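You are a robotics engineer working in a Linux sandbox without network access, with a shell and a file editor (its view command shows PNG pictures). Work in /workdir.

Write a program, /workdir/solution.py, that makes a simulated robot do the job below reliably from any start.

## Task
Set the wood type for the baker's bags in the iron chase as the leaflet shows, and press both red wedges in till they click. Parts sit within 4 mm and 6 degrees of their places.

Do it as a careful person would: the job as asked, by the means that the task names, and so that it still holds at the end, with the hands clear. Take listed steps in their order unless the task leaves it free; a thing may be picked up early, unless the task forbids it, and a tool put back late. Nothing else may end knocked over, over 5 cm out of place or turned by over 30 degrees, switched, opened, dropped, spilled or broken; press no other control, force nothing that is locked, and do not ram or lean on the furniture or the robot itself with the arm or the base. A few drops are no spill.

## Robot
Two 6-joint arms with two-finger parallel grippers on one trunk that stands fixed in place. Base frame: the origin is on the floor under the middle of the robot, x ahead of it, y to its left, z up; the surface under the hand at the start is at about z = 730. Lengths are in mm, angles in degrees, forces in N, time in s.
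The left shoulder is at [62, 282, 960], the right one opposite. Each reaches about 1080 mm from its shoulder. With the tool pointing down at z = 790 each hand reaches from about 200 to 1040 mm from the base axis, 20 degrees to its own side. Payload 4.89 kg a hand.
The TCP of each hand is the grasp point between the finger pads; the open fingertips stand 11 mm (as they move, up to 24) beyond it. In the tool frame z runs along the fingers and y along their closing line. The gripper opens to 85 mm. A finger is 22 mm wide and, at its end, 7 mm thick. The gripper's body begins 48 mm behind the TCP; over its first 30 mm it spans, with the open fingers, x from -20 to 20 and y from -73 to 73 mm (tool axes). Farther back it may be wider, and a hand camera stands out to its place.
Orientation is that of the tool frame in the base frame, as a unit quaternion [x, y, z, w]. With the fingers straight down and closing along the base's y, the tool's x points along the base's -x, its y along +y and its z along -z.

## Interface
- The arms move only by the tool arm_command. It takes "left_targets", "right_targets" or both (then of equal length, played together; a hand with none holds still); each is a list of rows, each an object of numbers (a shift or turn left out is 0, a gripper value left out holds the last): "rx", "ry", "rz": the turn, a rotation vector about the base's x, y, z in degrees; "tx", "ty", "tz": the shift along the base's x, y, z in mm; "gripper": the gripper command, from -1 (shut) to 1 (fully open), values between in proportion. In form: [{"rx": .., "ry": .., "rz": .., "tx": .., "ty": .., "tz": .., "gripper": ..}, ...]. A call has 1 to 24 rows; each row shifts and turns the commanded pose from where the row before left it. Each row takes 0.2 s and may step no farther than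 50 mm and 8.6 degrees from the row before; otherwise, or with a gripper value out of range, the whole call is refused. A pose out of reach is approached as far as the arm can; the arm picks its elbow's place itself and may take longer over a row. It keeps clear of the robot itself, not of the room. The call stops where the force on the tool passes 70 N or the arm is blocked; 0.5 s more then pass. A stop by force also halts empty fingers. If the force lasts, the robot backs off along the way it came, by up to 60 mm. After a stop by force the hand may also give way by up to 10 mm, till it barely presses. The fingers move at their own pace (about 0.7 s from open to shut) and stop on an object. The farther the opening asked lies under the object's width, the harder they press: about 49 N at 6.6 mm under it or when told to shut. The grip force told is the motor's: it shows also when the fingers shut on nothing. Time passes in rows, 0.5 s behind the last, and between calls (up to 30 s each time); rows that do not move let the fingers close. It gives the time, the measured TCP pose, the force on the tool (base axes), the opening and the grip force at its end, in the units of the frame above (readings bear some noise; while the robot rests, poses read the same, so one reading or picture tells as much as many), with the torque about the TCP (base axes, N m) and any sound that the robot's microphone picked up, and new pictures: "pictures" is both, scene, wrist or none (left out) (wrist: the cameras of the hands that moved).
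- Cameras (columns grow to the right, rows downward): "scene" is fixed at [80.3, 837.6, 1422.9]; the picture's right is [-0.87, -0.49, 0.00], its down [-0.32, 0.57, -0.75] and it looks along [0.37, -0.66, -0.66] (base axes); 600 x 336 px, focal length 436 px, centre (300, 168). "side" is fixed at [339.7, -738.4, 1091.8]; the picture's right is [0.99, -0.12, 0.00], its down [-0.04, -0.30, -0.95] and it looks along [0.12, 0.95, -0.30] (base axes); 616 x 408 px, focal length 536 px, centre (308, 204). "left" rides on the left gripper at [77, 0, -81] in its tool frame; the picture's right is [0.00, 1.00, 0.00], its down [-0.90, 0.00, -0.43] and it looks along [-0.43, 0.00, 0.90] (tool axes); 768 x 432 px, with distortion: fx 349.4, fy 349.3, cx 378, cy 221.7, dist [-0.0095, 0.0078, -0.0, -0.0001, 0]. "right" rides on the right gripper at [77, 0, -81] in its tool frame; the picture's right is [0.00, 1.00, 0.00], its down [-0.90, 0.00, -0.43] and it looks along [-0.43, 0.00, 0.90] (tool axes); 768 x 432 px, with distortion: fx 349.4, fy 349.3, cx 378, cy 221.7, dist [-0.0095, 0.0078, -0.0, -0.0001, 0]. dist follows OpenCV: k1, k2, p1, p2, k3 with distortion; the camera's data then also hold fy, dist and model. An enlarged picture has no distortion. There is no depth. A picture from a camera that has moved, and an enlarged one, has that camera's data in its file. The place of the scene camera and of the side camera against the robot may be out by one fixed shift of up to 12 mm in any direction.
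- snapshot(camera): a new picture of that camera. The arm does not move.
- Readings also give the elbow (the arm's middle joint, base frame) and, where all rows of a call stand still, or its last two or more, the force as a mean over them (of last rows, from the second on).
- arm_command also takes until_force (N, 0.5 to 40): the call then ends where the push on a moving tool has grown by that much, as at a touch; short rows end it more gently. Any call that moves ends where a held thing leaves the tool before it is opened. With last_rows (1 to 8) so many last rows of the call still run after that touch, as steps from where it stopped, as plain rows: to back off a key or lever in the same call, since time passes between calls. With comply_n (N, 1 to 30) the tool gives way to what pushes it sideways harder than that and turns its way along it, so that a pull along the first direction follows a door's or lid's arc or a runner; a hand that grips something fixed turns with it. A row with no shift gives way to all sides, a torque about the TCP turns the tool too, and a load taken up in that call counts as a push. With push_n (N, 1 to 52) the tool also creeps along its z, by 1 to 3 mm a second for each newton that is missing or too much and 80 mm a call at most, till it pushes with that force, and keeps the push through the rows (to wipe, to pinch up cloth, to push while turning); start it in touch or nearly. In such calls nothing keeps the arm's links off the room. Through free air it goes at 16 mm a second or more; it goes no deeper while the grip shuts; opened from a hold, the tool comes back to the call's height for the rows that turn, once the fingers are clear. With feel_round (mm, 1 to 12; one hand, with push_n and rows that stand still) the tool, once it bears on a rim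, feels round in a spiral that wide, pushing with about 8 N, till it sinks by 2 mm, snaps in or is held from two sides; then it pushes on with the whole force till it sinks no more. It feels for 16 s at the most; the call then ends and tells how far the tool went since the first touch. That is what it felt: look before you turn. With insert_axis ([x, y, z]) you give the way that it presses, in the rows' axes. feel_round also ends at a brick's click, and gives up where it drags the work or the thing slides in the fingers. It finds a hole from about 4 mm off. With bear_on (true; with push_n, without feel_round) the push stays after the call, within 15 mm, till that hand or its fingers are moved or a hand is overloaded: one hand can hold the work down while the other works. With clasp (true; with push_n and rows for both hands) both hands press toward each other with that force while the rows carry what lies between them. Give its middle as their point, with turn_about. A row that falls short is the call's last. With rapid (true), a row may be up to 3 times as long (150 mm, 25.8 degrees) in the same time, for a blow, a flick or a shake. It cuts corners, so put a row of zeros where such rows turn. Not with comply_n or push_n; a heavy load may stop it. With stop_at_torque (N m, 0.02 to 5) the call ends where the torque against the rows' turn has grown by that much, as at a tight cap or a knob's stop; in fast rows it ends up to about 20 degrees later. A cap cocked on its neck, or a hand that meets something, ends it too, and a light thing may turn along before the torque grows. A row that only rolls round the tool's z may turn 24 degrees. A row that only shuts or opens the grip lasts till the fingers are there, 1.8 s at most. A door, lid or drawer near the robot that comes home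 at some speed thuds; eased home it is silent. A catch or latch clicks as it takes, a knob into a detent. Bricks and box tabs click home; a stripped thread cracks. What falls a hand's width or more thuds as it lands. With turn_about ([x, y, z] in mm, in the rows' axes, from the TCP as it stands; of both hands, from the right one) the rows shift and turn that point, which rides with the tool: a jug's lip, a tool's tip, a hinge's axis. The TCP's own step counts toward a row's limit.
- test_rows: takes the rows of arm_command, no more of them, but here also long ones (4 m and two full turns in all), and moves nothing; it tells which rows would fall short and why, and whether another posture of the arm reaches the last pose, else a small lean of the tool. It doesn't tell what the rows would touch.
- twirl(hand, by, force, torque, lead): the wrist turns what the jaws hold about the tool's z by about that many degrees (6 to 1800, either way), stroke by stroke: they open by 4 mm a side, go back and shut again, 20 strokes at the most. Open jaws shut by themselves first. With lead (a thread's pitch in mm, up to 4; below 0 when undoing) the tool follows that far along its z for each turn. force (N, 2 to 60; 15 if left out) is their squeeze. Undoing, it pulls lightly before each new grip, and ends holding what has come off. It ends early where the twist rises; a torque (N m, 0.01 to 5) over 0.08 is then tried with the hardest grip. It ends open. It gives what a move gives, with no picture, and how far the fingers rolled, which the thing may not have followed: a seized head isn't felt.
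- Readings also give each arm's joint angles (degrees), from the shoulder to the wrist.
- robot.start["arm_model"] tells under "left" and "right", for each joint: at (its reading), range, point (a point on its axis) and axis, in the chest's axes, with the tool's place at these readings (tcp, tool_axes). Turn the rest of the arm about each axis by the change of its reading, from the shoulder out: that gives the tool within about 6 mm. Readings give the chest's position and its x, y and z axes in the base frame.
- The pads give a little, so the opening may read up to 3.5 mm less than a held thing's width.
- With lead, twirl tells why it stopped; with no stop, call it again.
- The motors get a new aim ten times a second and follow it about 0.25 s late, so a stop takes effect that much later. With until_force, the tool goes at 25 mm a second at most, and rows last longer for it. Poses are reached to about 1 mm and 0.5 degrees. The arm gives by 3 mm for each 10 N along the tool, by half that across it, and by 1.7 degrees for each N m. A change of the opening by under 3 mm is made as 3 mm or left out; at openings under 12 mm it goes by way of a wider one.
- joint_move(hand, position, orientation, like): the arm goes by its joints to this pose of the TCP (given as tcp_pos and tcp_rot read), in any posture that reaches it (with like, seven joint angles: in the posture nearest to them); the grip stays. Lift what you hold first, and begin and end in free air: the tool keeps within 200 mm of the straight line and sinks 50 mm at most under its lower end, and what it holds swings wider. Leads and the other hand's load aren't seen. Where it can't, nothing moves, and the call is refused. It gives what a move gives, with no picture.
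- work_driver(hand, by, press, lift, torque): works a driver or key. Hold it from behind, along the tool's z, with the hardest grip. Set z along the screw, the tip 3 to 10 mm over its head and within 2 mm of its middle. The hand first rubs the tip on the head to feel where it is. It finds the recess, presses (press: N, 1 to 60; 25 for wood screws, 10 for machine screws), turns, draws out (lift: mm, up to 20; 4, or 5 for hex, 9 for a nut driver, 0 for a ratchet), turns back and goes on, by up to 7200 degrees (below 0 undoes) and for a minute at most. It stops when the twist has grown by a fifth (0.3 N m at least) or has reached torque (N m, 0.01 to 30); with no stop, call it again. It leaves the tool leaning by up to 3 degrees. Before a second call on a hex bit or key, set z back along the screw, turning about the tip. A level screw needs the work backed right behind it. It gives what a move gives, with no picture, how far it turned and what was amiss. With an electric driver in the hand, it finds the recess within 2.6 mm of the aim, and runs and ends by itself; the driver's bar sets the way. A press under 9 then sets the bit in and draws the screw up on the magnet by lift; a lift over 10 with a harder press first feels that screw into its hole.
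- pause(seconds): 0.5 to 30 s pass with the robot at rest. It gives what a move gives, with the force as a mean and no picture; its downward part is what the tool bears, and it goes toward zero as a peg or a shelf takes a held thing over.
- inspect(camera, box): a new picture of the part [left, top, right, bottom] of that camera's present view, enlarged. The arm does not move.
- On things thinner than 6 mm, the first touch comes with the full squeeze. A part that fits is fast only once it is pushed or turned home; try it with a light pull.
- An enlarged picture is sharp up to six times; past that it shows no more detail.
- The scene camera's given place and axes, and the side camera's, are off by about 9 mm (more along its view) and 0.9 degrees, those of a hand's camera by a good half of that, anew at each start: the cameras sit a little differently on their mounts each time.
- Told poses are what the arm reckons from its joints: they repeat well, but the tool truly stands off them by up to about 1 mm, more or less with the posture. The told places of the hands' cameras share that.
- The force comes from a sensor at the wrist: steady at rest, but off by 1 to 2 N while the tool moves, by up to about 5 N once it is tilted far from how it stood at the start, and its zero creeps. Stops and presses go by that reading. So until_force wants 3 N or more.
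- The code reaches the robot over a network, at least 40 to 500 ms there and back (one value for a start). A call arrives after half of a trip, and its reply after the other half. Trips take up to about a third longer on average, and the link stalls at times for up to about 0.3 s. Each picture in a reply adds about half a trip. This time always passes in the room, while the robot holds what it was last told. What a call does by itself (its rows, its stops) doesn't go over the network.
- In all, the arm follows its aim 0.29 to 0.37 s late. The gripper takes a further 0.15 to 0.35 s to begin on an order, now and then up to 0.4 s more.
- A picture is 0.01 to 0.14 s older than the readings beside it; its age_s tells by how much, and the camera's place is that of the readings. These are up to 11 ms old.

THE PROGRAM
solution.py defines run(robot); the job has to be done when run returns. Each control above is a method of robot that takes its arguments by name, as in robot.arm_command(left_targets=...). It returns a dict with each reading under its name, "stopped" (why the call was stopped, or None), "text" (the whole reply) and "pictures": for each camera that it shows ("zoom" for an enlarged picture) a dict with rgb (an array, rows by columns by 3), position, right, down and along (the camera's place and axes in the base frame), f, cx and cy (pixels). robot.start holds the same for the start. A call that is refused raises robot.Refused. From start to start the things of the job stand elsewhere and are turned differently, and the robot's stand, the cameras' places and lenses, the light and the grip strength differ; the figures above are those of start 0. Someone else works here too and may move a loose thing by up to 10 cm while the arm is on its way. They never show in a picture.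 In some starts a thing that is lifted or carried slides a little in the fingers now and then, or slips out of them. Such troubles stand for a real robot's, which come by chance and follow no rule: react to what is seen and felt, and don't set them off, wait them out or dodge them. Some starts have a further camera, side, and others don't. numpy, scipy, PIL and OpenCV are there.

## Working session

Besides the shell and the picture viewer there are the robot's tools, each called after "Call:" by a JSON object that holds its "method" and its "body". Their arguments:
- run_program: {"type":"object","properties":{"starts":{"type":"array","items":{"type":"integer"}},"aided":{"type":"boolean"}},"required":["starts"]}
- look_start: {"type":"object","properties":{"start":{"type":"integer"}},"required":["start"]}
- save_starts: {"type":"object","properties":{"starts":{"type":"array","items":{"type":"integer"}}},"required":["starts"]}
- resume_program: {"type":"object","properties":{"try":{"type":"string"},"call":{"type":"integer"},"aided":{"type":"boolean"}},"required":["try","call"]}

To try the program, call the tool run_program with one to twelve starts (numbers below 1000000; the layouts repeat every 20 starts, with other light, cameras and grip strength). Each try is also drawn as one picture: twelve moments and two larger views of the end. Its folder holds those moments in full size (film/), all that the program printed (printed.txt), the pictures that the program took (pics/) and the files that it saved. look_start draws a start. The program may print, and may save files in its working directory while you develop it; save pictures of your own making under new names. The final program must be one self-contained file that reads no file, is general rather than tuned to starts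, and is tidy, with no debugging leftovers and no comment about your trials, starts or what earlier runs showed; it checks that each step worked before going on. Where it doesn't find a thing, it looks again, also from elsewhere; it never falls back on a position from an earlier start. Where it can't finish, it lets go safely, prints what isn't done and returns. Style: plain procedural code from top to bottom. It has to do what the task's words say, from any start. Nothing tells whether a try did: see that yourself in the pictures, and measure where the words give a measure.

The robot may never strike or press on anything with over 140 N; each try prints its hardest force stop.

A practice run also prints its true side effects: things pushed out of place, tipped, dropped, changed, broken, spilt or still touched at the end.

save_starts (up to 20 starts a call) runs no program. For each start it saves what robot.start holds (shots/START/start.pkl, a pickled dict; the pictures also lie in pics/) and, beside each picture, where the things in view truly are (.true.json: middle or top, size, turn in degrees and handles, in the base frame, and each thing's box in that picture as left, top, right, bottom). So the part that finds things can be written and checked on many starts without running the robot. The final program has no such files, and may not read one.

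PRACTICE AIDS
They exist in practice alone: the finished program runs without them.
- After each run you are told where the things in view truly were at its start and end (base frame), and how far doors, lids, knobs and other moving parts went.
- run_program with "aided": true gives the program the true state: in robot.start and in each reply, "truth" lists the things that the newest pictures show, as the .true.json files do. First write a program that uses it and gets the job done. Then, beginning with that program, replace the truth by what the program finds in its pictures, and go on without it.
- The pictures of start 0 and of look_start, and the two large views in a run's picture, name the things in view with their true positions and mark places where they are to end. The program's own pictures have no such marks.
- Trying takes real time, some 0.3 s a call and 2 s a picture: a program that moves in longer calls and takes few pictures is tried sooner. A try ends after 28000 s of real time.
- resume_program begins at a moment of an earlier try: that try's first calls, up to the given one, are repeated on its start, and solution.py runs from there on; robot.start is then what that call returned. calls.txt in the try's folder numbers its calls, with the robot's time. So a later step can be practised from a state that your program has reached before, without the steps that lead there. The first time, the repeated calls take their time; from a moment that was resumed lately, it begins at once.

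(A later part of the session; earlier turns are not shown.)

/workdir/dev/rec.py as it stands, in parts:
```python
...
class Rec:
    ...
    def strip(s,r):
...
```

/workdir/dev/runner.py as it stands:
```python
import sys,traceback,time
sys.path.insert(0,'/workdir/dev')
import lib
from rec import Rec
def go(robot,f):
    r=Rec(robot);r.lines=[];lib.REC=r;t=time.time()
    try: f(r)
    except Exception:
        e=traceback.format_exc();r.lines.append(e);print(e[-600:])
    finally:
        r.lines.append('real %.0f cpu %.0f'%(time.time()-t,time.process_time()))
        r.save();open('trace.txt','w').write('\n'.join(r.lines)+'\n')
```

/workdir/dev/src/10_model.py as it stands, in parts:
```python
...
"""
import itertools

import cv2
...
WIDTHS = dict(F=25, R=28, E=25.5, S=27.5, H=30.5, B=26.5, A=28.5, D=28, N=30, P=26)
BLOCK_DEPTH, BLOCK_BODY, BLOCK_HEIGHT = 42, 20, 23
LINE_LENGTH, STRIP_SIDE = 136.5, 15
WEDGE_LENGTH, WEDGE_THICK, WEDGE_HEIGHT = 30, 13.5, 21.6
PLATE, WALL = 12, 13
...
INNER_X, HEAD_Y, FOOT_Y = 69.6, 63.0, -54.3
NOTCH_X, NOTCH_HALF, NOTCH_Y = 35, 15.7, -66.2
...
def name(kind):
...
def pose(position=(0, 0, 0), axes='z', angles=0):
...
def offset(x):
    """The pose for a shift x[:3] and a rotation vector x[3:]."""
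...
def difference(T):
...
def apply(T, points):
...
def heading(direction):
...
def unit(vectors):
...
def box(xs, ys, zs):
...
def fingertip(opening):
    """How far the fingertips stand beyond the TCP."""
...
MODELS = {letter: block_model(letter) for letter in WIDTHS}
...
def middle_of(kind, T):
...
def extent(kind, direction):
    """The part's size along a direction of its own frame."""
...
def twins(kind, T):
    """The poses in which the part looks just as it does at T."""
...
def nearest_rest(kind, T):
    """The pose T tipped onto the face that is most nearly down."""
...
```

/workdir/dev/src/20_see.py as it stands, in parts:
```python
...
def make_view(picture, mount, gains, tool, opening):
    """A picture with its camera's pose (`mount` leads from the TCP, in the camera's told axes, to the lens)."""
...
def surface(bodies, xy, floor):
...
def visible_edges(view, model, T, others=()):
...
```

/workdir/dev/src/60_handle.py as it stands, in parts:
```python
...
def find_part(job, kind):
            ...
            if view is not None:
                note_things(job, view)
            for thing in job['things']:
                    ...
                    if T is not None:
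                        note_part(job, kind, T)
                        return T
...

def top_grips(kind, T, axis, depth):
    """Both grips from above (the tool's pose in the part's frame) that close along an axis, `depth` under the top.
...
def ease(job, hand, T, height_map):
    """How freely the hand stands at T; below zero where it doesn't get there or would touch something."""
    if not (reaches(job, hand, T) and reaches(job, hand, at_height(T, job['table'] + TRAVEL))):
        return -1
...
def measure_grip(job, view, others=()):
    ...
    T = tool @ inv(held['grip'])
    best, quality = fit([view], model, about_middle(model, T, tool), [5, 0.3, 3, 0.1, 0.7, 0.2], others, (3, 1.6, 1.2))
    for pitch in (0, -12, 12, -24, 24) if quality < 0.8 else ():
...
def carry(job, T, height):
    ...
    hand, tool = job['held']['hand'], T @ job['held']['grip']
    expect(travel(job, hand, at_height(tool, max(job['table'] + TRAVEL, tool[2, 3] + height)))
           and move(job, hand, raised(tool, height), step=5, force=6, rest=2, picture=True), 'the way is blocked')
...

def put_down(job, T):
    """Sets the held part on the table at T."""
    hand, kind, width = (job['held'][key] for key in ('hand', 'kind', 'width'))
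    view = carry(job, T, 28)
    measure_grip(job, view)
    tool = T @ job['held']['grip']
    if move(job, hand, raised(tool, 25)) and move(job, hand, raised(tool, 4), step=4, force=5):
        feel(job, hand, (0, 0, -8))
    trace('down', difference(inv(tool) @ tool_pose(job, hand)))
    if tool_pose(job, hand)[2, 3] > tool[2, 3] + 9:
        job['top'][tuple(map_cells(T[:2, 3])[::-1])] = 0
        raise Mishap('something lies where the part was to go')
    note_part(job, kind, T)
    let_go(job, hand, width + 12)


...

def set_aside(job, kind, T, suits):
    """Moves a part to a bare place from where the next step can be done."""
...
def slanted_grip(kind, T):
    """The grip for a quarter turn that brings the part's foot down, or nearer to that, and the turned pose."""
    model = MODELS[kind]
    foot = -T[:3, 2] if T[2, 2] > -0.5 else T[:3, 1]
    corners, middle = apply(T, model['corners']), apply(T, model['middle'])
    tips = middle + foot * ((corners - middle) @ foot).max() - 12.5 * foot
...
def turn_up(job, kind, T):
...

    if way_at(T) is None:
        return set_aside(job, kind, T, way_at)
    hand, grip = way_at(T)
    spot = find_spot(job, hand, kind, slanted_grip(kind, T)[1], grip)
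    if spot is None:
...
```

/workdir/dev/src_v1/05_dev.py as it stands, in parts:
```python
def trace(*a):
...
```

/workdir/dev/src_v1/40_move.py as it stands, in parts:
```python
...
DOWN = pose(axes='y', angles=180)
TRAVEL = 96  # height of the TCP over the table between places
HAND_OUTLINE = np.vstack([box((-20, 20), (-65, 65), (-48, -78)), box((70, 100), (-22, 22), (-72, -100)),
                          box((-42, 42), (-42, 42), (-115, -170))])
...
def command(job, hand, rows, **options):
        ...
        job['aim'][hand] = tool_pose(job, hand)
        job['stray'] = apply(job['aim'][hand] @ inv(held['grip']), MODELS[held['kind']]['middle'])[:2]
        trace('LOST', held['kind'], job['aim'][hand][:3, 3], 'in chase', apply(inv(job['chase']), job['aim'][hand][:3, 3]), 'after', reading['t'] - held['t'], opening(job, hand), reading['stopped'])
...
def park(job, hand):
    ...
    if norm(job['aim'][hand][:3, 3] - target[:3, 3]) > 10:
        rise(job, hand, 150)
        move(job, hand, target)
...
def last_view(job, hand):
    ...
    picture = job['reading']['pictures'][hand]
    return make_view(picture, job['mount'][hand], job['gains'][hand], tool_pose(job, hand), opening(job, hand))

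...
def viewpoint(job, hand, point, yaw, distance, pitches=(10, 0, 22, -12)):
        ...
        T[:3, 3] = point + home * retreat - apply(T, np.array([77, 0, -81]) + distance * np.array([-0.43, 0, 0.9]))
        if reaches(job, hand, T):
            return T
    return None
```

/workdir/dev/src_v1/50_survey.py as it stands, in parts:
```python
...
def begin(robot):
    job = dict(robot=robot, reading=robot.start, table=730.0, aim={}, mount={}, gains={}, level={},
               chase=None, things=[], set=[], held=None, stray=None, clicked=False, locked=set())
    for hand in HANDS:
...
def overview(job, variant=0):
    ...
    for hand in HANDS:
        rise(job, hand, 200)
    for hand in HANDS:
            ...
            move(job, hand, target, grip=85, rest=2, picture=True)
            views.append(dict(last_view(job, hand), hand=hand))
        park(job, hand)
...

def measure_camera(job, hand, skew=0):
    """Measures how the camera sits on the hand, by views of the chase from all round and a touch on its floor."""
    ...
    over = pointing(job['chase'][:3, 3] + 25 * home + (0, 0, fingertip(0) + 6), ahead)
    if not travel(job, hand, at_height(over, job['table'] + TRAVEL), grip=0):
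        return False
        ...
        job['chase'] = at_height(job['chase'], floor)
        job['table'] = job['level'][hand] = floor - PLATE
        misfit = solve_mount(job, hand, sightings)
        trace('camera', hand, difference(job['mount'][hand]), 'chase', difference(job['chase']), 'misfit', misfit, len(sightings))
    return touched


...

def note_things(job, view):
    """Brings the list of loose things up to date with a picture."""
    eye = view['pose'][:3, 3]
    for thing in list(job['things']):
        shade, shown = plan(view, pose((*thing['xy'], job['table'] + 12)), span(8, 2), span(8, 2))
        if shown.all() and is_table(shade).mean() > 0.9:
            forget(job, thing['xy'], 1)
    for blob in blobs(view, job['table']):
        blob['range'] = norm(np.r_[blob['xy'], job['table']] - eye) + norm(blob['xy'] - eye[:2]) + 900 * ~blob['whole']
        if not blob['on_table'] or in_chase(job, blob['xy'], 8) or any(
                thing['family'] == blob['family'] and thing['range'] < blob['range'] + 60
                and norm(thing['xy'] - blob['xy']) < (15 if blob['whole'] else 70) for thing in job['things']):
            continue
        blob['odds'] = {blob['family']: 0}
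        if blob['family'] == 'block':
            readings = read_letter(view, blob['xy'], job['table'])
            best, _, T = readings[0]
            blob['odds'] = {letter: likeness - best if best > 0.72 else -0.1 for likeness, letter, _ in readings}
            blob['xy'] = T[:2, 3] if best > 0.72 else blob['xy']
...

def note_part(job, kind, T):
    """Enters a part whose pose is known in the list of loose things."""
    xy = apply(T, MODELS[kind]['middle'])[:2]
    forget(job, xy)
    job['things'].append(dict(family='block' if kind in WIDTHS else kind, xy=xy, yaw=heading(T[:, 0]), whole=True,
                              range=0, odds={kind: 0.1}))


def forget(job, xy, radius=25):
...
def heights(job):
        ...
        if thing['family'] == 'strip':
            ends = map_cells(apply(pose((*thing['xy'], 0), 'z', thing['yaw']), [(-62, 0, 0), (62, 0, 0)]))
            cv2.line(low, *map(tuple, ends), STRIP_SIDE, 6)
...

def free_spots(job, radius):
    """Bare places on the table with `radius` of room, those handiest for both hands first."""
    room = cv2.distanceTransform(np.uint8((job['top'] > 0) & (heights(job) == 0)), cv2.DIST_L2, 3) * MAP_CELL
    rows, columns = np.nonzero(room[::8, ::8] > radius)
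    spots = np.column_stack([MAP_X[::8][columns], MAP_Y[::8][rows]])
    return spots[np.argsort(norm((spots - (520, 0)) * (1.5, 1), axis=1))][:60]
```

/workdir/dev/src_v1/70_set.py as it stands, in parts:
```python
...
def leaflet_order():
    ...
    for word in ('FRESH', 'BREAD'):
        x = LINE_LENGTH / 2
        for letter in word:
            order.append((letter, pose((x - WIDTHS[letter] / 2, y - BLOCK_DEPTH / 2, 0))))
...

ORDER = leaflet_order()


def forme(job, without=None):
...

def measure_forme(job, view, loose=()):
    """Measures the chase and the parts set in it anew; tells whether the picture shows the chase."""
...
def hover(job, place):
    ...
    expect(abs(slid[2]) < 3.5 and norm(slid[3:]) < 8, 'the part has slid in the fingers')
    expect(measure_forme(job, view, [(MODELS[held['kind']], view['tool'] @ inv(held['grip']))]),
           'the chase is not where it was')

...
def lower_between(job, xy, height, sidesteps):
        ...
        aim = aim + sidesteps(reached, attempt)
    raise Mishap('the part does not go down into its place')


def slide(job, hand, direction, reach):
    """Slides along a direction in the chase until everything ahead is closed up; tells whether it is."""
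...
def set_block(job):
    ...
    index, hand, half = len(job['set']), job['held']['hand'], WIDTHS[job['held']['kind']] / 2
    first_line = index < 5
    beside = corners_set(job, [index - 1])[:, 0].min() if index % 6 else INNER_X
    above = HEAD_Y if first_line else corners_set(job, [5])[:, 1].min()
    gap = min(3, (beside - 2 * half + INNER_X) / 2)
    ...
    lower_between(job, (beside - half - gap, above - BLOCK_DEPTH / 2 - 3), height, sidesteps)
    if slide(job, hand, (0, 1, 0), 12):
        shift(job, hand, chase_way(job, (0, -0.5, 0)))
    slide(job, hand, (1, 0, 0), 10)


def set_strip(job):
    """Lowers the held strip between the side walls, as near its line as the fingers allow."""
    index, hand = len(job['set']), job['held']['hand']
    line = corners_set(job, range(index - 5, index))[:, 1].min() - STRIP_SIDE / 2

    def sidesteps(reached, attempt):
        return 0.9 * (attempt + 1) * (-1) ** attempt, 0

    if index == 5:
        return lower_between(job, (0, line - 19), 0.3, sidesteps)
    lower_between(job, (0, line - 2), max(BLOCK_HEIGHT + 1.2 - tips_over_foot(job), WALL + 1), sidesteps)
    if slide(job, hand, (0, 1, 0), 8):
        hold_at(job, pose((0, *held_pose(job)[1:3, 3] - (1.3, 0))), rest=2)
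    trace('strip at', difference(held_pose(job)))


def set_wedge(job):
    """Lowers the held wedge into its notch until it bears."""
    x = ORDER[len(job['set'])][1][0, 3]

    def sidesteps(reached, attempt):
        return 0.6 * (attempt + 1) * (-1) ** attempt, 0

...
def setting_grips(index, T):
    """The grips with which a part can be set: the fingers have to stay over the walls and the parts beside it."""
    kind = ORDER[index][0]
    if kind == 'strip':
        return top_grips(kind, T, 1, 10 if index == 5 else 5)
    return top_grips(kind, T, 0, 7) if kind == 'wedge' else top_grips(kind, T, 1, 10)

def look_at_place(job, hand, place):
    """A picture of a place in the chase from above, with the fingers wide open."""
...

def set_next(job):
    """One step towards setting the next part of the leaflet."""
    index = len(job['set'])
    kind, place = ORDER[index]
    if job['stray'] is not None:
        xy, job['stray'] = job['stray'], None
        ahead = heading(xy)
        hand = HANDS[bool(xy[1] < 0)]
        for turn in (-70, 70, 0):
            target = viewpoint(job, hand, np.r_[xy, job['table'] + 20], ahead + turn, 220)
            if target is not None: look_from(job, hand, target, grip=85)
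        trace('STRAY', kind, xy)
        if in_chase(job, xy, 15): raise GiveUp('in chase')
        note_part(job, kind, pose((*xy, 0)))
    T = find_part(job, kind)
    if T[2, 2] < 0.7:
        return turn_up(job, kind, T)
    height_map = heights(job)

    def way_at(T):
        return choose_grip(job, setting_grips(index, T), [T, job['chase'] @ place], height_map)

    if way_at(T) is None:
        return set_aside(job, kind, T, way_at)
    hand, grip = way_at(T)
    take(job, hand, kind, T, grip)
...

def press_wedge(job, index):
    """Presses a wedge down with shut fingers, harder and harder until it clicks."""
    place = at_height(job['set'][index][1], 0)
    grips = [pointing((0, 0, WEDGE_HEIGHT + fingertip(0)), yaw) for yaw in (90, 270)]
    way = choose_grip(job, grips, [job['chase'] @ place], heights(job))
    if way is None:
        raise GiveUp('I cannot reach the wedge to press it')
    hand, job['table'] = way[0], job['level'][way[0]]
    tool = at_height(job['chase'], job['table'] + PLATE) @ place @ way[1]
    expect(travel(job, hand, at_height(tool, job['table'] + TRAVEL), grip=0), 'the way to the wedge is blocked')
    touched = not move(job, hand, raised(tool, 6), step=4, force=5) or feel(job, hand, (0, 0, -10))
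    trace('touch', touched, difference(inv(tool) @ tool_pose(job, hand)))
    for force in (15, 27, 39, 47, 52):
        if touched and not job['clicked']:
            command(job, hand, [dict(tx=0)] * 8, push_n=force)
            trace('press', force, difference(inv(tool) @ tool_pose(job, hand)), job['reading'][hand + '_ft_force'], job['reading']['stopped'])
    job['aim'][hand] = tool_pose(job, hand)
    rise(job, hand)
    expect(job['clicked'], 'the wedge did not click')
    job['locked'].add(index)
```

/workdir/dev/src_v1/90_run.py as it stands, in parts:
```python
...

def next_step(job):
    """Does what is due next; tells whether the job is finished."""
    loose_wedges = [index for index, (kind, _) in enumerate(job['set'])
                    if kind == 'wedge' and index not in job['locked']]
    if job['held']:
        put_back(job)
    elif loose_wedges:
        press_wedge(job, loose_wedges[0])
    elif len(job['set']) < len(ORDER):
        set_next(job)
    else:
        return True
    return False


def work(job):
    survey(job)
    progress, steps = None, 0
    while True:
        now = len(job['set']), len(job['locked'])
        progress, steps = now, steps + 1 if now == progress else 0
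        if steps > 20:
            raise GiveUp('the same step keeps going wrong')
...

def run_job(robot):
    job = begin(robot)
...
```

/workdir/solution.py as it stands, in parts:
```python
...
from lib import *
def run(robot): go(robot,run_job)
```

View /workdir/out/a.png

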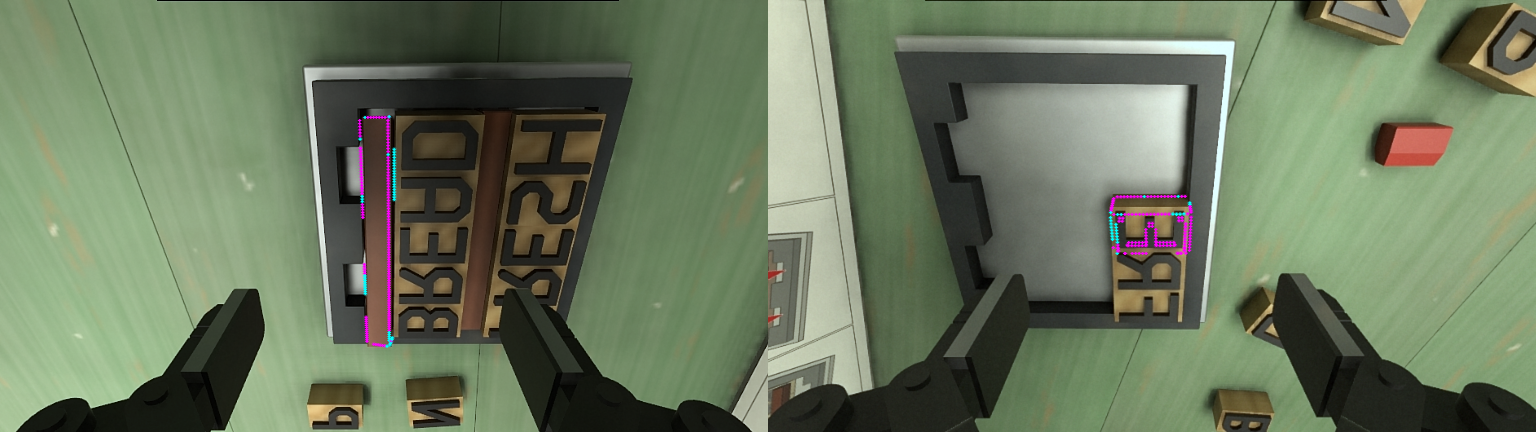

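```bash
cd /workdir && python - <<'E'
import re
def sub(f,a,b):
    s=open('dev/src/'+f).read()
    assert s.count(a)>=1,(f,a)
    open('dev/src/'+f,'w').write(s.replace(a,b))
def fn(f,name,new):
    s=open('dev/src/'+f).read()+'\n\n'
    m=re.search(r'^def %s\(.*?\n\n\n+'%name,s,flags=re.S|re.M); assert m,name
    s=s[:m.start()]+(new.strip('\n')+'\n\n\n' if new else '')+s[m.end():]
    open('dev/src/'+f,'w').write(s.rstrip('\n')+'\n')
# ---- move
f='40_move.py'
sub(f,"job['stray'] = apply(job['aim'][hand] @ inv(held['grip']), MODELS[held['kind']]['middle'])[:2]","job['stray'] = middle_of(held['kind'], job['aim'][hand] @ inv(held['grip']))[:2]")
fn(f,'rise','''
def cruise(job):
    """The height of the TCP between places; it is greater while a fallen part may stand on top of others."""
    return job['table'] + (96 if job['stray'] is None else 146)


def rise(job, hand, extra=0):
    if job['aim'][hand][2, 3] < cruise(job) + extra - 3:
        return move(job, hand, at_height(job['aim'][hand], cruise(job) + extra), step=22)
    return True
''')
sub(f,"TRAVEL = 96  # height of the TCP over the table between places\n","")
sub(f,"rise(job, hand, 150)","rise(job, hand, 54)")
sub(f,"""    return make_view(picture, job['mount'][hand], job['gains'][hand], tool_pose(job, hand), opening(job, hand))""",
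"""    view = make_view(picture, job['mount'][hand], job['gains'][hand], tool_pose(job, hand), opening(job, hand))
    return dict(view, hand=hand)""")
sub(f,"""        if reaches(job, hand, T):
            return T""","""        if reaches(job, hand, T) and T[2, 3] > cruise(job) - 15:
            return T""")
# ---- survey
f='50_survey.py'
sub(f,"level={},","found={},")
sub(f,"held=None, stray=None, clicked=False, locked=set())","held=None, stray=None, snags=[], disturbed=False, clicked=False,\n               presses={}, locked=set())")
sub(f,"rise(job, hand, 200)","rise(job, hand, 100)")
sub(f,"views.append(dict(last_view(job, hand), hand=hand))","views.append(last_view(job, hand))")
sub(f,"at_height(over, job['table'] + TRAVEL)","at_height(over, cruise(job))")
sub(f,"""        job['table'] = job['level'][hand] = floor - PLATE
        misfit = solve_mount(job, hand, sightings)
""","""        misfit = solve_mount(job, hand, sightings)
        job['found'][hand] = job['chase']
        reckon_by(job, hand)
""")
sub(f,"def measure_camera(",'''def reckon_by(job, hand):
    """Each arm reckons places a little differently; this takes the chase and the table as one of them found them."""
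    job['chase'] = job['found'][hand]
    job['table'] = job['chase'][2, 3] - PLATE


def measure_camera(''')
fn(f,'note_things','''
def note_things(job, view):
    """Brings the list of loose things up to date with a picture."""
    eye = view['pose'][:3, 3]
    for thing in list(job['things']):
        shade, shown = plan(view, pose((*thing['xy'], job['table'] + 12)), span(8, 2), span(8, 2))
        if shown.all() and is_table(shade).mean() > 0.9:
            forget(job, thing['xy'], 1)
    for blob in blobs(view, job['table']):
        blob['range'] = norm(np.r_[blob['xy'], job['table']] - eye) + norm(blob['xy'] - eye[:2]) + 900 * ~blob['whole']
        if in_chase(job, blob['xy'], 8) or any(
                thing['family'] == blob['family'] and thing['range'] < blob['range'] + 60
                and norm(thing['xy'] - blob['xy']) < (12 if blob['whole'] else 70) for thing in job['things']):
            continue
        new = identify(view, blob, job['table'])
        job['things'] = new + [thing for thing in job['things'] if thing['family'] != blob['family'] or all(
            norm(thing['xy'] - other['xy']) > (22 if thing['whole'] else 70) for other in new)]
''')
fn(f,'note_part','''
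def note_part(job, kind, T):
    """Enters a part whose pose is known in the list of loose things."""
    xy = middle_of(kind, T)[:2]
    forget(job, xy)
    job['things'].append(dict(family='block' if kind in WIDTHS else kind, xy=xy, whole=True, range=0,
                              kind=kind, pose=T, odds={kind: 0.1}))
''')
fn(f,'forget','''
def forget(job, xy, radius=18):
    job['things'] = [thing for thing in job['things'] if norm(thing['xy'] - xy[:2]) > radius]


def forme(job, without=None):
    """The chase and the parts set in it, as bodies that hide one another."""
    return [(MODELS['chase'], job['chase'])] + [(MODELS[kind], job['chase'] @ P)
                                               for index, (kind, P) in enumerate(job['set']) if index != without]


def surroundings(job, part=None):
    """The forme and the loose things as bodies, but for the thing whose middle is at `part`."""
    return forme(job) + [(MODELS[thing['kind']], thing['pose']) for thing in job['things']
                         if part is None or norm(thing['xy'] - part[:2]) > 10]
''')
sub(f,"map_cells(apply(pose((*thing['xy'], 0), 'z', thing['yaw']), [(-62, 0, 0), (62, 0, 0)]))","map_cells(apply(thing['pose'], [(-62, 0, 0), (62, 0, 0)]))")
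sub(f,"min()\n\n\n\ndef free","min()\n\n\ndef free")
# ---- handle
f='60_handle.py'
fn(f,'look_at','''
def look_at(job, xy, distance=190, turn=0):
    """A close picture of a place on the table, by the hand that is handiest; None if neither gets near."""
    point = np.r_[xy, job['table'] + 12]
    for hand in sorted(HANDS, key=lambda hand: norm(shoulder(job, hand) - point)):
        target = viewpoint(job, hand, point, arm_heading(job, hand, pointing(point, 0)) + turn, distance)
        if target is not None:
            reckon_by(job, hand)
            return look_from(job, hand, target, grip=85)
    return None


def look_round(job, xy, distance, turns):
    views = [view for view in (look_at(job, xy, distance, turn) for turn in turns) if view is not None]
    expect(views, 'I cannot get a look at the place')
    return views
''')
fn(f,'top_grips','''
def uppermost(across):
    """The direction nearest to straight up that is square to the one given."""
    return unit((0, 0, 1) - across * across[2])


def top_grips(kind, T, axis, depth, aside=0):
    """Both grips from above (the tool's pose in the part's frame) that close along an axis, `depth` under the top."""
    up, grips = uppermost(T[:3, axis]), []
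    height = extent(kind, up @ T[:3, :3]) / 2 - depth + fingertip(MODELS[kind]['size'][axis])
    for closing in (T[:3, axis], -T[:3, axis]):
        tool = pose(middle_of(kind, T) + height * up)
        tool[:3, :3] = np.column_stack([np.cross(up, closing), closing, -up])
        grips.append(inv(T) @ tool @ pose((aside, 0, 0)))
    return grips


def any_grips(kind, T):
    """All grips from above by which the part could be lifted, the surest first."""
    model, rated = MODELS[kind], []
    axes = [axis for axis in range(3) if abs(T[2, axis]) < 0.65 and model['size'][axis] < 60]
    asides = span(60, 20) if kind == 'strip' else span(14, 7)
    for axis, depth, aside in itertools.product(axes, (18, 14, 10, 7, 4), asides):
        for grip in top_grips(kind, T, axis, depth, aside):
            pad = box(span(10, 2), [0], fingertip(model['size'][axis]) - np.arange(1, 20, 2))
            area = 4 * (abs(apply(grip, pad) - model['middle']) < model['size'] / 2).all(1).sum()
            if area >= 40:
                rated.append((min(area, 200) - 100 * abs(aside / asides[0]) - 100 * abs(T[2, axis]) - depth, grip))
    return [grip for _, grip in sorted(rated, key=lambda pair: -pair[0])]


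def fingers_fit(job, kind, T, grip, margin=6):
    """Whether the fingers, opened by `margin` more than the part is wide, have room beside it."""
    half = extent(kind, grip[:3, 1]) / 2
    outline = [(1.5, -1.5), (4.5, -1.5), (margin / 2 + 7.5, -1.5), (margin / 2 + 11.5, 7.5), (margin / 2 + 15, 19)]
    points = apply(T @ grip, [(x, side * (half + out), fingertip(2 * half) - up)
                              for x in span(12, 4) for side in (-1, 1) for out, up in outline])
    return ((points[:, 2] > surface(surroundings(job, middle_of(kind, T)), points[:, :2], job['table'])).all()
            and all(norm((T @ grip)[:3, 3] - snag[:3, 3]) > 3 or abs((T @ grip)[:3, 1] @ snag[:3, 1]) < 0.9
                    for snag in job['snags']))
''')
sub(f,"at_height(T, job['table'] + TRAVEL))):","at_height(T, cruise(job)))):")
fn(f,'take','''
def take(job, hand, kind, T, grip, look=True):
    """Takes the part at T by that grip, after one more look from just above, and lifts it."""
    reckon_by(job, hand)
    width, margin = extent(kind, grip[:3, 1]), 12 if fingers_fit(job, kind, T, grip, 12) else 6
    back = pose(21 * uppermost((T @ grip)[:3, 1]))
    expect(travel(job, hand, at_height(back @ T @ grip, cruise(job)), grip=width + margin)
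           and move(job, hand, back @ T @ grip, step=5, force=6, rest=2, picture=look),
           f'the way to the {name(kind)} is blocked')
    if look:
        view = last_view(job, hand)
        seen, quality = fit_lying([view], kind, T, (), 4, 6)
        trace('take', kind, hand, quality, difference(inv(T) @ seen))
        expect(quality > 0.6 and (T[2, 2] < 0.9 or kind not in WIDTHS or letter_likeness(view, kind, seen) > 0.6),
               f'the {name(kind)} is no longer where it was')
        T = seen
        move(job, hand, back @ T @ grip)
    job['snags'].append(T @ grip)
    expect(move(job, hand, T @ grip, step=3, force=5), f'a finger came down on something at the {name(kind)}')
    set_opening(job, hand, max(width - 12, 0))
    trace('gripped', opening(job, hand), width, job['reading'][hand + '_grip_force'], difference(inv(T @ grip) @ tool_pose(job, hand)))
    if not -4 < opening(job, hand) - width < (2 if look else 6):
        let_go(job, hand, max(width, opening(job, hand)) + margin)
        raise Mishap(f'the fingers missed the {name(kind)}')
    lag = difference(inv(T @ grip) @ tool_pose(job, hand))
    job['held'] = dict(hand=hand, kind=kind, grip=grip @ offset(lag * (1, 0, 1, 0, 1, 0)), width=opening(job, hand),
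                       balked=False)
    job['held']['t'] = job['reading']['t']  # trace
    job['snags'] = []
    forget(job, middle_of(kind, T), 10)
    rise(job, hand)
''')
fn(f,'let_go','''
def let_go(job, hand, width):
    job['held'] = None
    set_opening(job, hand, width)
    shift(job, hand, (0, 0, 12), step=4)
    rise(job, hand)
''')
sub(f,"best, quality = fit([view], model, about_middle(model, T, tool), [5, 0.3, 3, 0.1, 0.7, 0.2], others, (3, 1.6, 1.2))","best, quality = refit([view], model, about_middle(model, T, tool), [5, 0.3, 3, 0.1, 0.7, 0.2], others)")
sub(f,"max(job['table'] + TRAVEL, tool[2, 3] + height)","max(cruise(job), tool[2, 3] + height)")
fn(f,'put_down','''
def put_down(job, T):
    """Sets the held part on the table at T. Where it lands too soon, another place is tried, but only once."""
    held = job['held']
    measure_grip(job, carry(job, T, 28))
    hand, tool = held['hand'], T @ held['grip']
    if move(job, hand, raised(tool, 25)) and move(job, hand, raised(tool, 4), step=4, force=5):
        feel(job, hand, (0, 0, -14))
    trace('down', difference(inv(tool) @ tool_pose(job, hand)))
    if tool_pose(job, hand)[2, 3] > tool[2, 3] + 9 and not held['balked']:
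        job['top'][tuple(map_cells(T[:2, 3])[::-1])], held['balked'] = 0, True
        raise Mishap('something lies where the part was to go')
    note_part(job, held['kind'], T)
    let_go(job, hand, held['width'] + 12)
''')
fn(f,'set_aside','''
def set_aside(job, kind, T, suits=lambda T: True, look=True):
    """Moves a part to a bare place from where the next step can be done."""
    height_map = heights(job)
    ways = (choose_grip(job, [grip], [T], height_map) for grip in any_grips(kind, T) if fingers_fit(job, kind, T, grip))
    for hand, grip in itertools.islice(filter(None, ways), 12):
        spot = find_spot(job, hand, kind, nearest_rest(kind, T), grip, suits)
        if spot is not None:
            take(job, hand, kind, T, grip, look)
            return put_down(job, spot)
    job['snags'] = []
    raise Mishap(f'the {name(kind)} lies where I cannot take it')
''')
sub(f,"""    if way_at(T) is None:
        return set_aside(job, kind, T, way_at)
    hand, grip = way_at(T)
    spot =""","""    if way_at(T) is None or not fingers_fit(job, kind, T, way_at(T)[1]):
        return set_aside(job, kind, T, way_at)
    hand, grip = way_at(T)
    spot =""")
sub(f,"corners, middle = apply(T, model['corners']), apply(T, model['middle'])","corners, middle = apply(T, MODELS[kind]['corners']), middle_of(kind, T)")
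sub(f,"    model = MODELS[kind]\n    foot =","    foot =")
# ---- set
f='70_set.py'
fn(f,'forme','')
sub(f,"        x = LINE_LENGTH / 2\n","        x = INNER_X\n")
fn(f,'measure_forme','''
def misplacement(job, index, T):
    """The shift and turn by which a part at T is off the place with that index."""
    kind, place = ORDER[index]
    return min((difference(inv(job['chase'] @ place) @ twin) for twin in twins(kind, T)), key=norm)


def measure_forme(job, views, loose=(), shift=0):
    """Measures the chase and the parts set in it anew; gives the indices of the parts that were seen."""
    model, seen = MODELS['chase'], []
    reckon_by(job, views[0]['hand'])
    T, quality = fit(views, model, about_middle(model, job['chase'], np.eye(4)), [2, 2, 0.12, 0.03, 0.03, 1],
                     forme(job)[1:] + list(loose), (1.2,))
    trace('chase', quality, difference(inv(job['chase']) @ T))
    if quality > 0.5:
        job['chase'] = pose((*T[:2, 3], job['table'] + PLATE), 'z', heading(T[:, 0]))
    for index, (kind, P) in enumerate(job['set']):
        others = forme(job, index) + list(loose)
        near = [view for view in views if len(visible_edges(view, MODELS[kind], job['chase'] @ P, others)['points']) > 40]
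        T, quality = fit_lying(near, kind, job['chase'] @ P, others)
        if near and shift and quality < 0.7:
            T, quality = max((T, quality), fit_lying(near, kind, job['chase'] @ P, others, shift, 2 * shift),
                             key=lambda found: found[1])
        if quality > 0.6:
            T = inv(job['chase']) @ T
            job['set'][index] = kind, pose((*T[:2, 3], P[2, 3]), 'z', heading(T[:, 0]))
            seen.append(index)
    trace('set', ' '.join('%s(%.1f %.1f %.1f)' % (k[0] + '?' * (i not in seen), *difference(inv(Q) @ P)[[0, 1, 5]]) for i, ((k, P), (_, Q)) in enumerate(zip(job['set'], ORDER))))
    return seen
''')
sub(f,"""    expect(measure_forme(job, view, [(MODELS[held['kind']], view['tool'] @ inv(held['grip']))]),
           'the chase is not where it was')""","""    measure_forme(job, [view], [(MODELS[held['kind']], view['tool'] @ inv(held['grip']))])""")
sub(f,"""    raise Mishap('the part does not go down into its place')""","""    job['stray'], job['disturbed'] = (job['chase'] @ held_pose(job))[:2, 3], True
    raise Mishap('the part does not go down into its place')""")
sub(f,"""    if slide(job, hand, (0, 1, 0), 12):
        shift(job, hand, chase_way(job, (0, -0.5, 0)))
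    slide(job, hand, (1, 0, 0), 10)""","""    left = ORDER[index][1][:3, 3] - held_pose(job)[:3, 3]
    if slide(job, hand, (0, 1, 0), left[1] + 6):
        shift(job, hand, chase_way(job, (0, -0.5, 0)))
    slide(job, hand, (1, 0, 0), left[0] + 6)""")
fn(f,'set_strip','''
def set_strip(job):
    """Lowers the held strip near its line.

    There is no room for fingers beside the last strip. It is slid up to its line over the walls, one end is
    dipped into the slot and slid up to the side wall, and from there it drops in.
    """
    index, hand = len(job['set']), job['held']['hand']
    line = corners_set(job, range(index - 5, index))[:, 1].min() - STRIP_SIDE / 2
    if index == FIRST_STRIP:
        return lower_between(job, (0, line - 19), 0.3, to_and_fro(0.9))
    height = max(BLOCK_HEIGHT + 2.5 - tips_over_foot(job), WALL + 1.5)
    lower_between(job, (-4, line - 2), height, to_and_fro(0.9))
    slide(job, hand, (0, 1, 0), ORDER[index][1][1, 3] - line + 8)
    over = (-4, held_pose(job)[1, 3] - 1.3, height)
    hold_at(job, pose(over), rest=1)
    expect(hold_at(job, pose(over, 'y', 5.5), step=0.8, force=4) and slide(job, hand, (1, 0, 0), 11),
           'the strip does not dip into its slot')
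    shift(job, hand, chase_way(job, (-0.8, 0, 0)), rest=2)
    trace('strip at', difference(held_pose(job)))
''')
fn(f,'set_wedge','''
def set_wedge(job):
    """Lowers the held wedge into its notch until it bears."""
    x = ORDER[len(job['set'])][1][0, 3]
    lower_between(job, (x, NOTCH_Y + 7), max(3, STRIP_SIDE + 1.5 - tips_over_foot(job)), to_and_fro(0.6))
''')
sub(f,"def slide(",'''def to_and_fro(step):
    return lambda reached, attempt: (step * (attempt + 1) * (-1) ** attempt, 0)


def slide(''')
sub(f,"ORDER = leaflet_order()\n","ORDER = leaflet_order()\nFIRST_STRIP, LAST_STRIP = 5, 11\n")
sub(f,"first_line = index < 5","first_line = index < FIRST_STRIP")
sub(f,"corners_set(job, [5])","corners_set(job, [FIRST_STRIP])")
fn(f,'push','''
def push(job, start, direction, reach):
    """Comes down with shut fingers, clear of a point in the chase, and slides along a direction past that point."""
    grips = [pointing(np.add(start, (0, 0, fingertip(0))) - 17 * np.array(direction), heading(direction) + turn)
             for turn in (-90, 90)]
    way = choose_grip(job, grips, [job['chase']], heights(job))
    expect(way, 'I cannot reach the chase with shut fingers')
    hand = way[0]
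    reckon_by(job, hand)
    tool = job['chase'] @ way[1]
    if travel(job, hand, at_height(tool, cruise(job)), grip=0) and move(job, hand, tool, step=4, force=5):
        slide(job, hand, direction, reach + 10)
        shift(job, hand, chase_way(job, -2 * np.array(direction)))
    rise(job, hand)
''')
sub(f,"return top_grips(kind, T, 1, 10 if index == 5 else 5)","return top_grips(kind, T, 1, 10 if index == FIRST_STRIP else 5, -4)")
sub(f,'''the fingers have to stay over the walls and the parts beside it."""''','''the fingers have to stay over the walls and the parts beside it.

    A strip is taken a little off its middle, so that the camera sees both of its ends.
    """''')
fn(f,'look_at_place','')
fn(f,'confirm','''
def count_as_set(job, T):
    """Counts the next part as set if its pose T is near enough to its place; tells whether it is."""
    kind, place = ORDER[len(job['set'])]
    error = misplacement(job, len(job['set']), T)
    trace('error', kind, error)
    if abs(error[:2]).max() > 2.5 or abs(error[2]) > 3 or abs(error[3:]).max() > (2 if kind == 'strip' else 5):
        return False
    job['set'].append((kind, place @ pose((*error[:2], 1.3 * (kind == 'wedge')), 'z', error[5])))
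    return True


def pinpoint(job, kind, xy):
    """The pose of a part that lies near xy, any way up, from three close pictures; None if they show none."""
    views, model, bodies = look_round(job, xy, 235, (-100, 0, 100)), MODELS[kind], surroundings(job)
    T, share = locate(views, kind, bodies, job['table'], xy, 35)
    starts = (T, T @ pose(axes='z', angles=0), nearest_rest(kind, T))[::2]
    fits = [fit(views, model, about_middle(model, start, np.eye(4)), [5] * 6, bodies, (4, 3, 1.6)) for start in starts]
    sharp, quality = max(fits, key=lambda found: found[1])
    trace('pinpoint', kind, share, difference(inv(job['chase']) @ T), 'edges', [round(q, 2) for _, q in fits], difference(inv(T) @ sharp))
    return None if share < 0.1 else sharp if quality > 0.5 else T


def confirm(job, hand, kind, near):
    """Looks whether the part just let go, at the pose `near`, sits in its place."""
    model, yaw = MODELS[kind], tool_angles(job, hand, job['aim'][hand])[0]
    job['stray'] = None
    if kind == 'strip':
        T = pinpoint(job, kind, near[:2, 3])
    else:
        target = viewpoint(job, hand, near[:3, 3], yaw, 205, (0, 10, -12))
        view = look_from(job, hand, job['aim'][hand] if target is None else target, grip=85)
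        measure_forme(job, [view], [(model, near)])
        T, _ = fit_lying([view], kind, near, forme(job), 2, 3)
        T, quality = refit([view], model, about_middle(model, T, job['chase']), [5, 5, 1, 0.3, 0.3, 5], forme(job))
        trace('confirm', kind, quality)
        T = T if quality > 0.6 else None
    if T is None or not count_as_set(job, T):
        job['stray'] = near[:2, 3]
        raise Mishap(f'the {name(kind)} does not seem to sit in its place')
''')
sub(f,"    starts = (T, T @ pose(axes='z', angles=0), nearest_rest(kind, T))[::2]\n    fits = [fit(views, model, about_middle(model, start, np.eye(4)), [5] * 6, bodies, (4, 3, 1.6)) for start in starts]",
"    fits = [fit(views, model, about_middle(model, start, np.eye(4)), [5] * 6, bodies, (4, 3, 1.6))\n            for start in (T, nearest_rest(kind, T))]")
sub(f,"    job['stray'] = None\n    if kind == 'strip':","    if kind == 'strip':")
fn(f,'set_next','''
def set_next(job):
    """One step towards setting the next part of the leaflet."""
    index = len(job['set'])
    kind, place = ORDER[index]
    T = find_part(job, kind)
    if T[2, 2] < 0.7:
        return turn_up(job, kind, T)
    height_map = heights(job)

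    def way_at(T):
        return choose_grip(job, setting_grips(index, T), [T, job['chase'] @ place], height_map)

    if way_at(T) is None or not fingers_fit(job, kind, T, way_at(T)[1]):
        return set_aside(job, kind, T, way_at)
    hand, grip = way_at(T)
    take(job, hand, kind, T, grip)
    hover(job, place)
    dict(strip=set_strip, wedge=set_wedge).get(kind, set_block)(job)
    near = pose((*held_pose(job)[:2, 3], 1.3 * (kind == 'wedge')))
    let_go(job, hand, extent(kind, grip[:3, 1]) + 6)
    if index == FIRST_STRIP:
        push(job, (0, near[1, 3] - STRIP_SIDE / 2, 7), (0, 1, 0), place[1, 3] - near[1, 3] + 6)
    confirm(job, hand, kind, job['chase'] @ (place if kind == 'strip' else near))
''')
fn(f,'press_wedge','''
def press_wedge(job, index):
    """Presses a wedge down with shut fingers, harder and harder until it clicks."""
    job['presses'][index] = job['presses'].get(index, 0) + 1
    place = at_height(job['set'][index][1], 0)
    grips = [pointing((0, 0, WEDGE_HEIGHT + fingertip(0)), yaw) for yaw in (90, 270)]
    way = choose_grip(job, grips, [job['chase'] @ place], heights(job))
    expect(way, 'I cannot reach the wedge to press it')
    hand = way[0]
    reckon_by(job, hand)
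    tool = job['chase'] @ place @ way[1]
    expect(travel(job, hand, at_height(tool, cruise(job)), grip=0), 'the way to the wedge is blocked')
    touched = not move(job, hand, raised(tool, 6), step=4, force=5) or feel(job, hand, (0, 0, -10))
    trace('touch', touched, difference(inv(tool) @ tool_pose(job, hand)))
    for force in (15, 27, 39, 47, 52) if touched else ():
        command(job, hand, [dict(tx=0)] * 8, push_n=force)
        trace('press', force, difference(inv(tool) @ tool_pose(job, hand)), job['reading'][hand + '_ft_force'], job['reading']['stopped'])
        if job['clicked']:
            break
    job['aim'][hand] = tool_pose(job, hand)
    rise(job, hand)
    expect(job['clicked'], 'the wedge did not click')
    job['locked'].add(index)
    job['clicked'] = False
''')
open('dev/src/80_recover.py','w').write('''

# ---------------------------------------------------------------- when a part has fallen

def find_stray(job, kind, xy):
    """The rough pose of a part that fell near xy, or None. The chase is searched first."""
    views = look_round(job, xy, 290, (-45, 45))
    for centre, radius in ((job['chase'][:2, 3], 125), (xy, 170)):
        if norm(centre - xy) < 260:
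            T, share = locate(views, kind, surroundings(job), job['table'], centre, radius)
            trace('stray', kind, radius, share, difference(T), 'from', middle_of(kind, T)[:2] - xy)
            if share > 0.12:
                return T
    return None


def lies_free(job, kind, T):
    """Whether the part has nothing but bare table under and round it."""
    model = MODELS[kind]
    room = apply(T, model['middle'] + box(*(span(size / 2 + 12, 5) for size in model['size'])))
    return (surface(surroundings(job), room[:, :2], job['table']) <= job['table']).all()


def sweep_in(job, T):
    """Sweeps the last strip off the wall on which it hangs; tells whether it lay near enough for that."""
    error, place = misplacement(job, LAST_STRIP, T), ORDER[LAST_STRIP][1]
    if abs(error[0]) > 25 or not -20 < error[1] < 3 or abs(error[5]) > 12 or error[2] > WALL + 5:
        return False
    corners = apply(inv(job['chase']) @ T, MODELS['strip']['corners'])
    foot, height = place[1, 3] - STRIP_SIDE / 2, STRIP_SIDE + 1.5
    if corners[:, 1].min() < FOOT_Y - 1 or abs(error[0]) < 1:
        x, y, _ = corners[corners[:, 1].argmin()]
        push(job, (np.clip(x, -25, 25), y, height), (0, 1, 0), foot + 1.5 - y)
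    else:
        side = np.sign(error[0])
        end = (side * corners[:, 0]).max()
        push(job, (side * end, foot + 1.5, height), (-side, 0, 0), end - LINE_LENGTH / 2 + 2)
    return True


def recover(job):
    """Looks for the part that went astray, and fetches it out if it lies in the chase or on other things."""
    kind = ORDER[len(job['set'])][0]
    T = find_stray(job, kind, job['stray'])
    if T is not None and lies_free(job, kind, T):
        note_part(job, kind, T)
    elif T is not None:
        job['stray'] = middle_of(kind, T)[:2]
        job['disturbed'] |= in_chase(job, job['stray'], 30)
        T = pinpoint(job, kind, job['stray'])
        if T is not None and not count_as_set(job, T):
            if len(job['set']) == LAST_STRIP and sweep_in(job, T):
                return
            set_aside(job, kind, T, look=False)
    job['stray'] = None


def look_forme_over(job):
    """Measures all that is set; gives the indices of the parts that are not seen in their places."""
    seen = measure_forme(job, look_round(job, job['chase'][:2, 3], 225, (-90, 0, 90)), shift=12)
    errors = [misplacement(job, index, job['chase'] @ P) for index, (_, P) in enumerate(job['set'])]
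    return [index for index, error in enumerate(errors) if index not in seen or norm(error[:2]) > 4 or abs(error[5]) > 6]


def straighten(job):
    """Looks the forme over after a mishap in it, and closes the open line up if that was knocked apart."""
    job['disturbed'] = False
    look_forme_over(job)
    if job['set'] and job['set'][-1][0] in WIDTHS:
        (kind, P), place = job['set'][-1], ORDER[len(job['set']) - 1][1]
        end = corners_set(job, [-1])[:, 0].min()
        gap = place[0, 3] - WIDTHS[kind] / 2 - end
        if gap > 1.5:
            push(job, (end, P[1, 3], WALL + 1.5), (1, 0, 0), gap + 3)
            look_forme_over(job)
''')
f='90_run.py'
fn(f,'next_step','''
def next_step(job):
    """Does what is due next; tells whether nothing is left to do."""
    loose_wedges = [index for index in range(LAST_STRIP + 1, len(job['set']))
                    if index not in job['locked'] and job['presses'].get(index, 0) < 3]
    if job['held']:
        put_back(job)
    elif job['stray'] is not None:
        recover(job)
    elif job['disturbed']:
        straighten(job)
    elif loose_wedges:
        press_wedge(job, loose_wedges[0])
    elif len(job['set']) < len(ORDER):
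        set_next(job)
    else:
        job['amiss'] = look_forme_over(job)
        return True
    return False
''')
sub(f,"steps > 20","steps > 30")
fn(f,'run_job','''
def clear_away(job):
    """Puts down what is still held, if need be where it is, and takes both hands clear."""
    for way in (put_back, put_back, set_down_here):
        if job['held']:
            with contextlib.suppress(GiveUp, Mishap):
                way(job)
    for hand in HANDS:
        park(job, hand)


def set_down_here(job):
    held = job['held']
    feel(job, held['hand'], (0, 0, job['table'] - job['aim'][held['hand']][2, 3]), step=3)
    let_go(job, held['hand'], held['width'] + 8)


def report(job):
    undone = [f'the {name(kind)} (part {index + 1}) is not {"set" if index >= len(job["set"]) else "seen in its place"}'
              for index, (kind, _) in enumerate(ORDER) if index >= len(job['set']) or index in job['amiss']]
    undone += [f'wedge {index - LAST_STRIP} has not clicked in'
               for index in range(LAST_STRIP + 1, len(ORDER)) if index not in job['locked']]
    print('Not done: ' + '; '.join(undone) + '.' if undone else 'FRESH BREAD is set, and both wedges have clicked in.')
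    trace('END', undone)


def run_job(robot):
    job = begin(robot)
    try:
        work(job)
    except (GiveUp, robot.Refused) as reason:
        print(f'Giving up: {reason}.')
        trace('GIVEUP', reason)
    clear_away(job)
    report(job)
''')
sub('50_survey.py',"presses={}, locked=set())","presses={}, locked=set(), amiss=[])")
sub('10_model.py',"import itertools\n","import contextlib\nimport itertools\n")
E
grep -n "TRAVEL\|\['level'\]" dev/src/*.py; python -m pyflakes --version 2>/dev/null; cat > dev/build.py <<'E'
import glob,re,sys
src=''.join(open(f).read().rstrip('\n')+'\n' for f in sorted(glob.glob('/workdir/dev/src/*.py')) if '05_dev' not in f)
lines=[l for l in src.split('\n') if 'trace(' not in l and '# trace' not in l]
src='\n'.join(lines).replace('def run_job(','def run(')
src=re.sub(r'\n+(# -{20})',r'\n\n\n\1',src)
open(sys.argv[1] if len(sys.argv)>1 else '/workdir/solution.py','w').write(src)
compile(src,'s','exec')
import builtins,ast
t=ast.parse(src);g={};exec(src,g)
import dis,types
def names(co):
    for i in dis.get_instructions(co):
        if i.opname=='LOAD_GLOBAL': yield i.argval
    for c in co.co_consts:
        if isinstance(c,types.CodeType): yield from names(c)
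used=set(names(compile(src,'s','exec')))
print('undefined',[n for n in used if n not in g and not hasattr(builtins,n)])
print('unused',[n for n in g if not n.startswith('__') and len(re.findall(r'\b%s\b'%n,src))<2])
print('long',[i+1 for i,l in enumerate(src.split('\n')) if len(l)>120],len(src.split('\n')))
E
python dev/build.py out/built.py
```

```text
undefined []
unused ['run']
long [351, 577, 1344, 1637] 1737
```

```bash
cd /workdir && cat > dev/drops.py <<'E'
import lib,numpy as np
from lib import *
def install(robot,p=1.0,first=0):
    rng=np.random.default_rng(int(robot.start['pictures']['left']['rgb'][::7,::7].sum()))
    done=set();orig=lib.hover
    def hover(job,place):
        i=len(job['set'])
        if i in done or i<first or rng.random()>p:
            done.add(i);return orig(job,place)
        done.add(i);held=job['held'];hand=held['hand']
        near=rng.random()<.5
        xy=place[:2,3]+rng.normal(0,5,2) if near else rng.uniform(-85,85,2)
        P=pose((*xy,0),'z',rng.normal(0,2 if near else 25))
        tool=at_height(job['chase']@P@held['grip'],cruise(job)-(rng.uniform(0,18) if near else 0))
        if not reaches(job,hand,tool): return orig(job,place)
        travel(job,hand,at_height(tool,cruise(job)));move(job,hand,tool)
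        job['held']=None
        v=np.zeros(2) if near else rng.normal(0,12,2)
        shift(job,hand,(*v*4,0),step=max(1,norm(v)),grip=held['width']+14)
        job['stray']=tool_pose(job,hand)[:2,3]
        trace('TESTDROP',held['kind'],i,near,difference(P)[[0,1,5]],v)
        raise Mishap('test drop')
    lib.hover=hover
def shove(job):
    way=choose_grip(job,[pointing((0,OUTER_Y+20,5+fingertip(0)),a) for a in (0,180)],[job['chase']],heights(job))
    h=way[0];tool=job['chase']@way[1]
    travel(job,h,at_height(tool,cruise(job)),grip=0);move(job,h,tool,step=4,force=5)
    feel(job,h,chase_way(job,np.array([0,-30,0])),force=35)
    trace('SHOVE',difference(inv(job['chase'])@tool_pose(job,h)),job['reading'][h+'_ft_force'])
    shift(job,h,chase_way(job,np.array([0,8,0])));rise(job,h);park(job,h)
E
cat > solution.py <<'E'
import sys; sys.path.insert(0,'/workdir/dev')
from runner import go
import lib,drops
def body(robot):
    drops.install(robot)
    rep=lib.report
    def report(job):
        rep(job); drops.shove(job)
    lib.report=report
    lib.run_job(robot)
def run(robot): go(robot,body)
E
```

```text
(no output)
```

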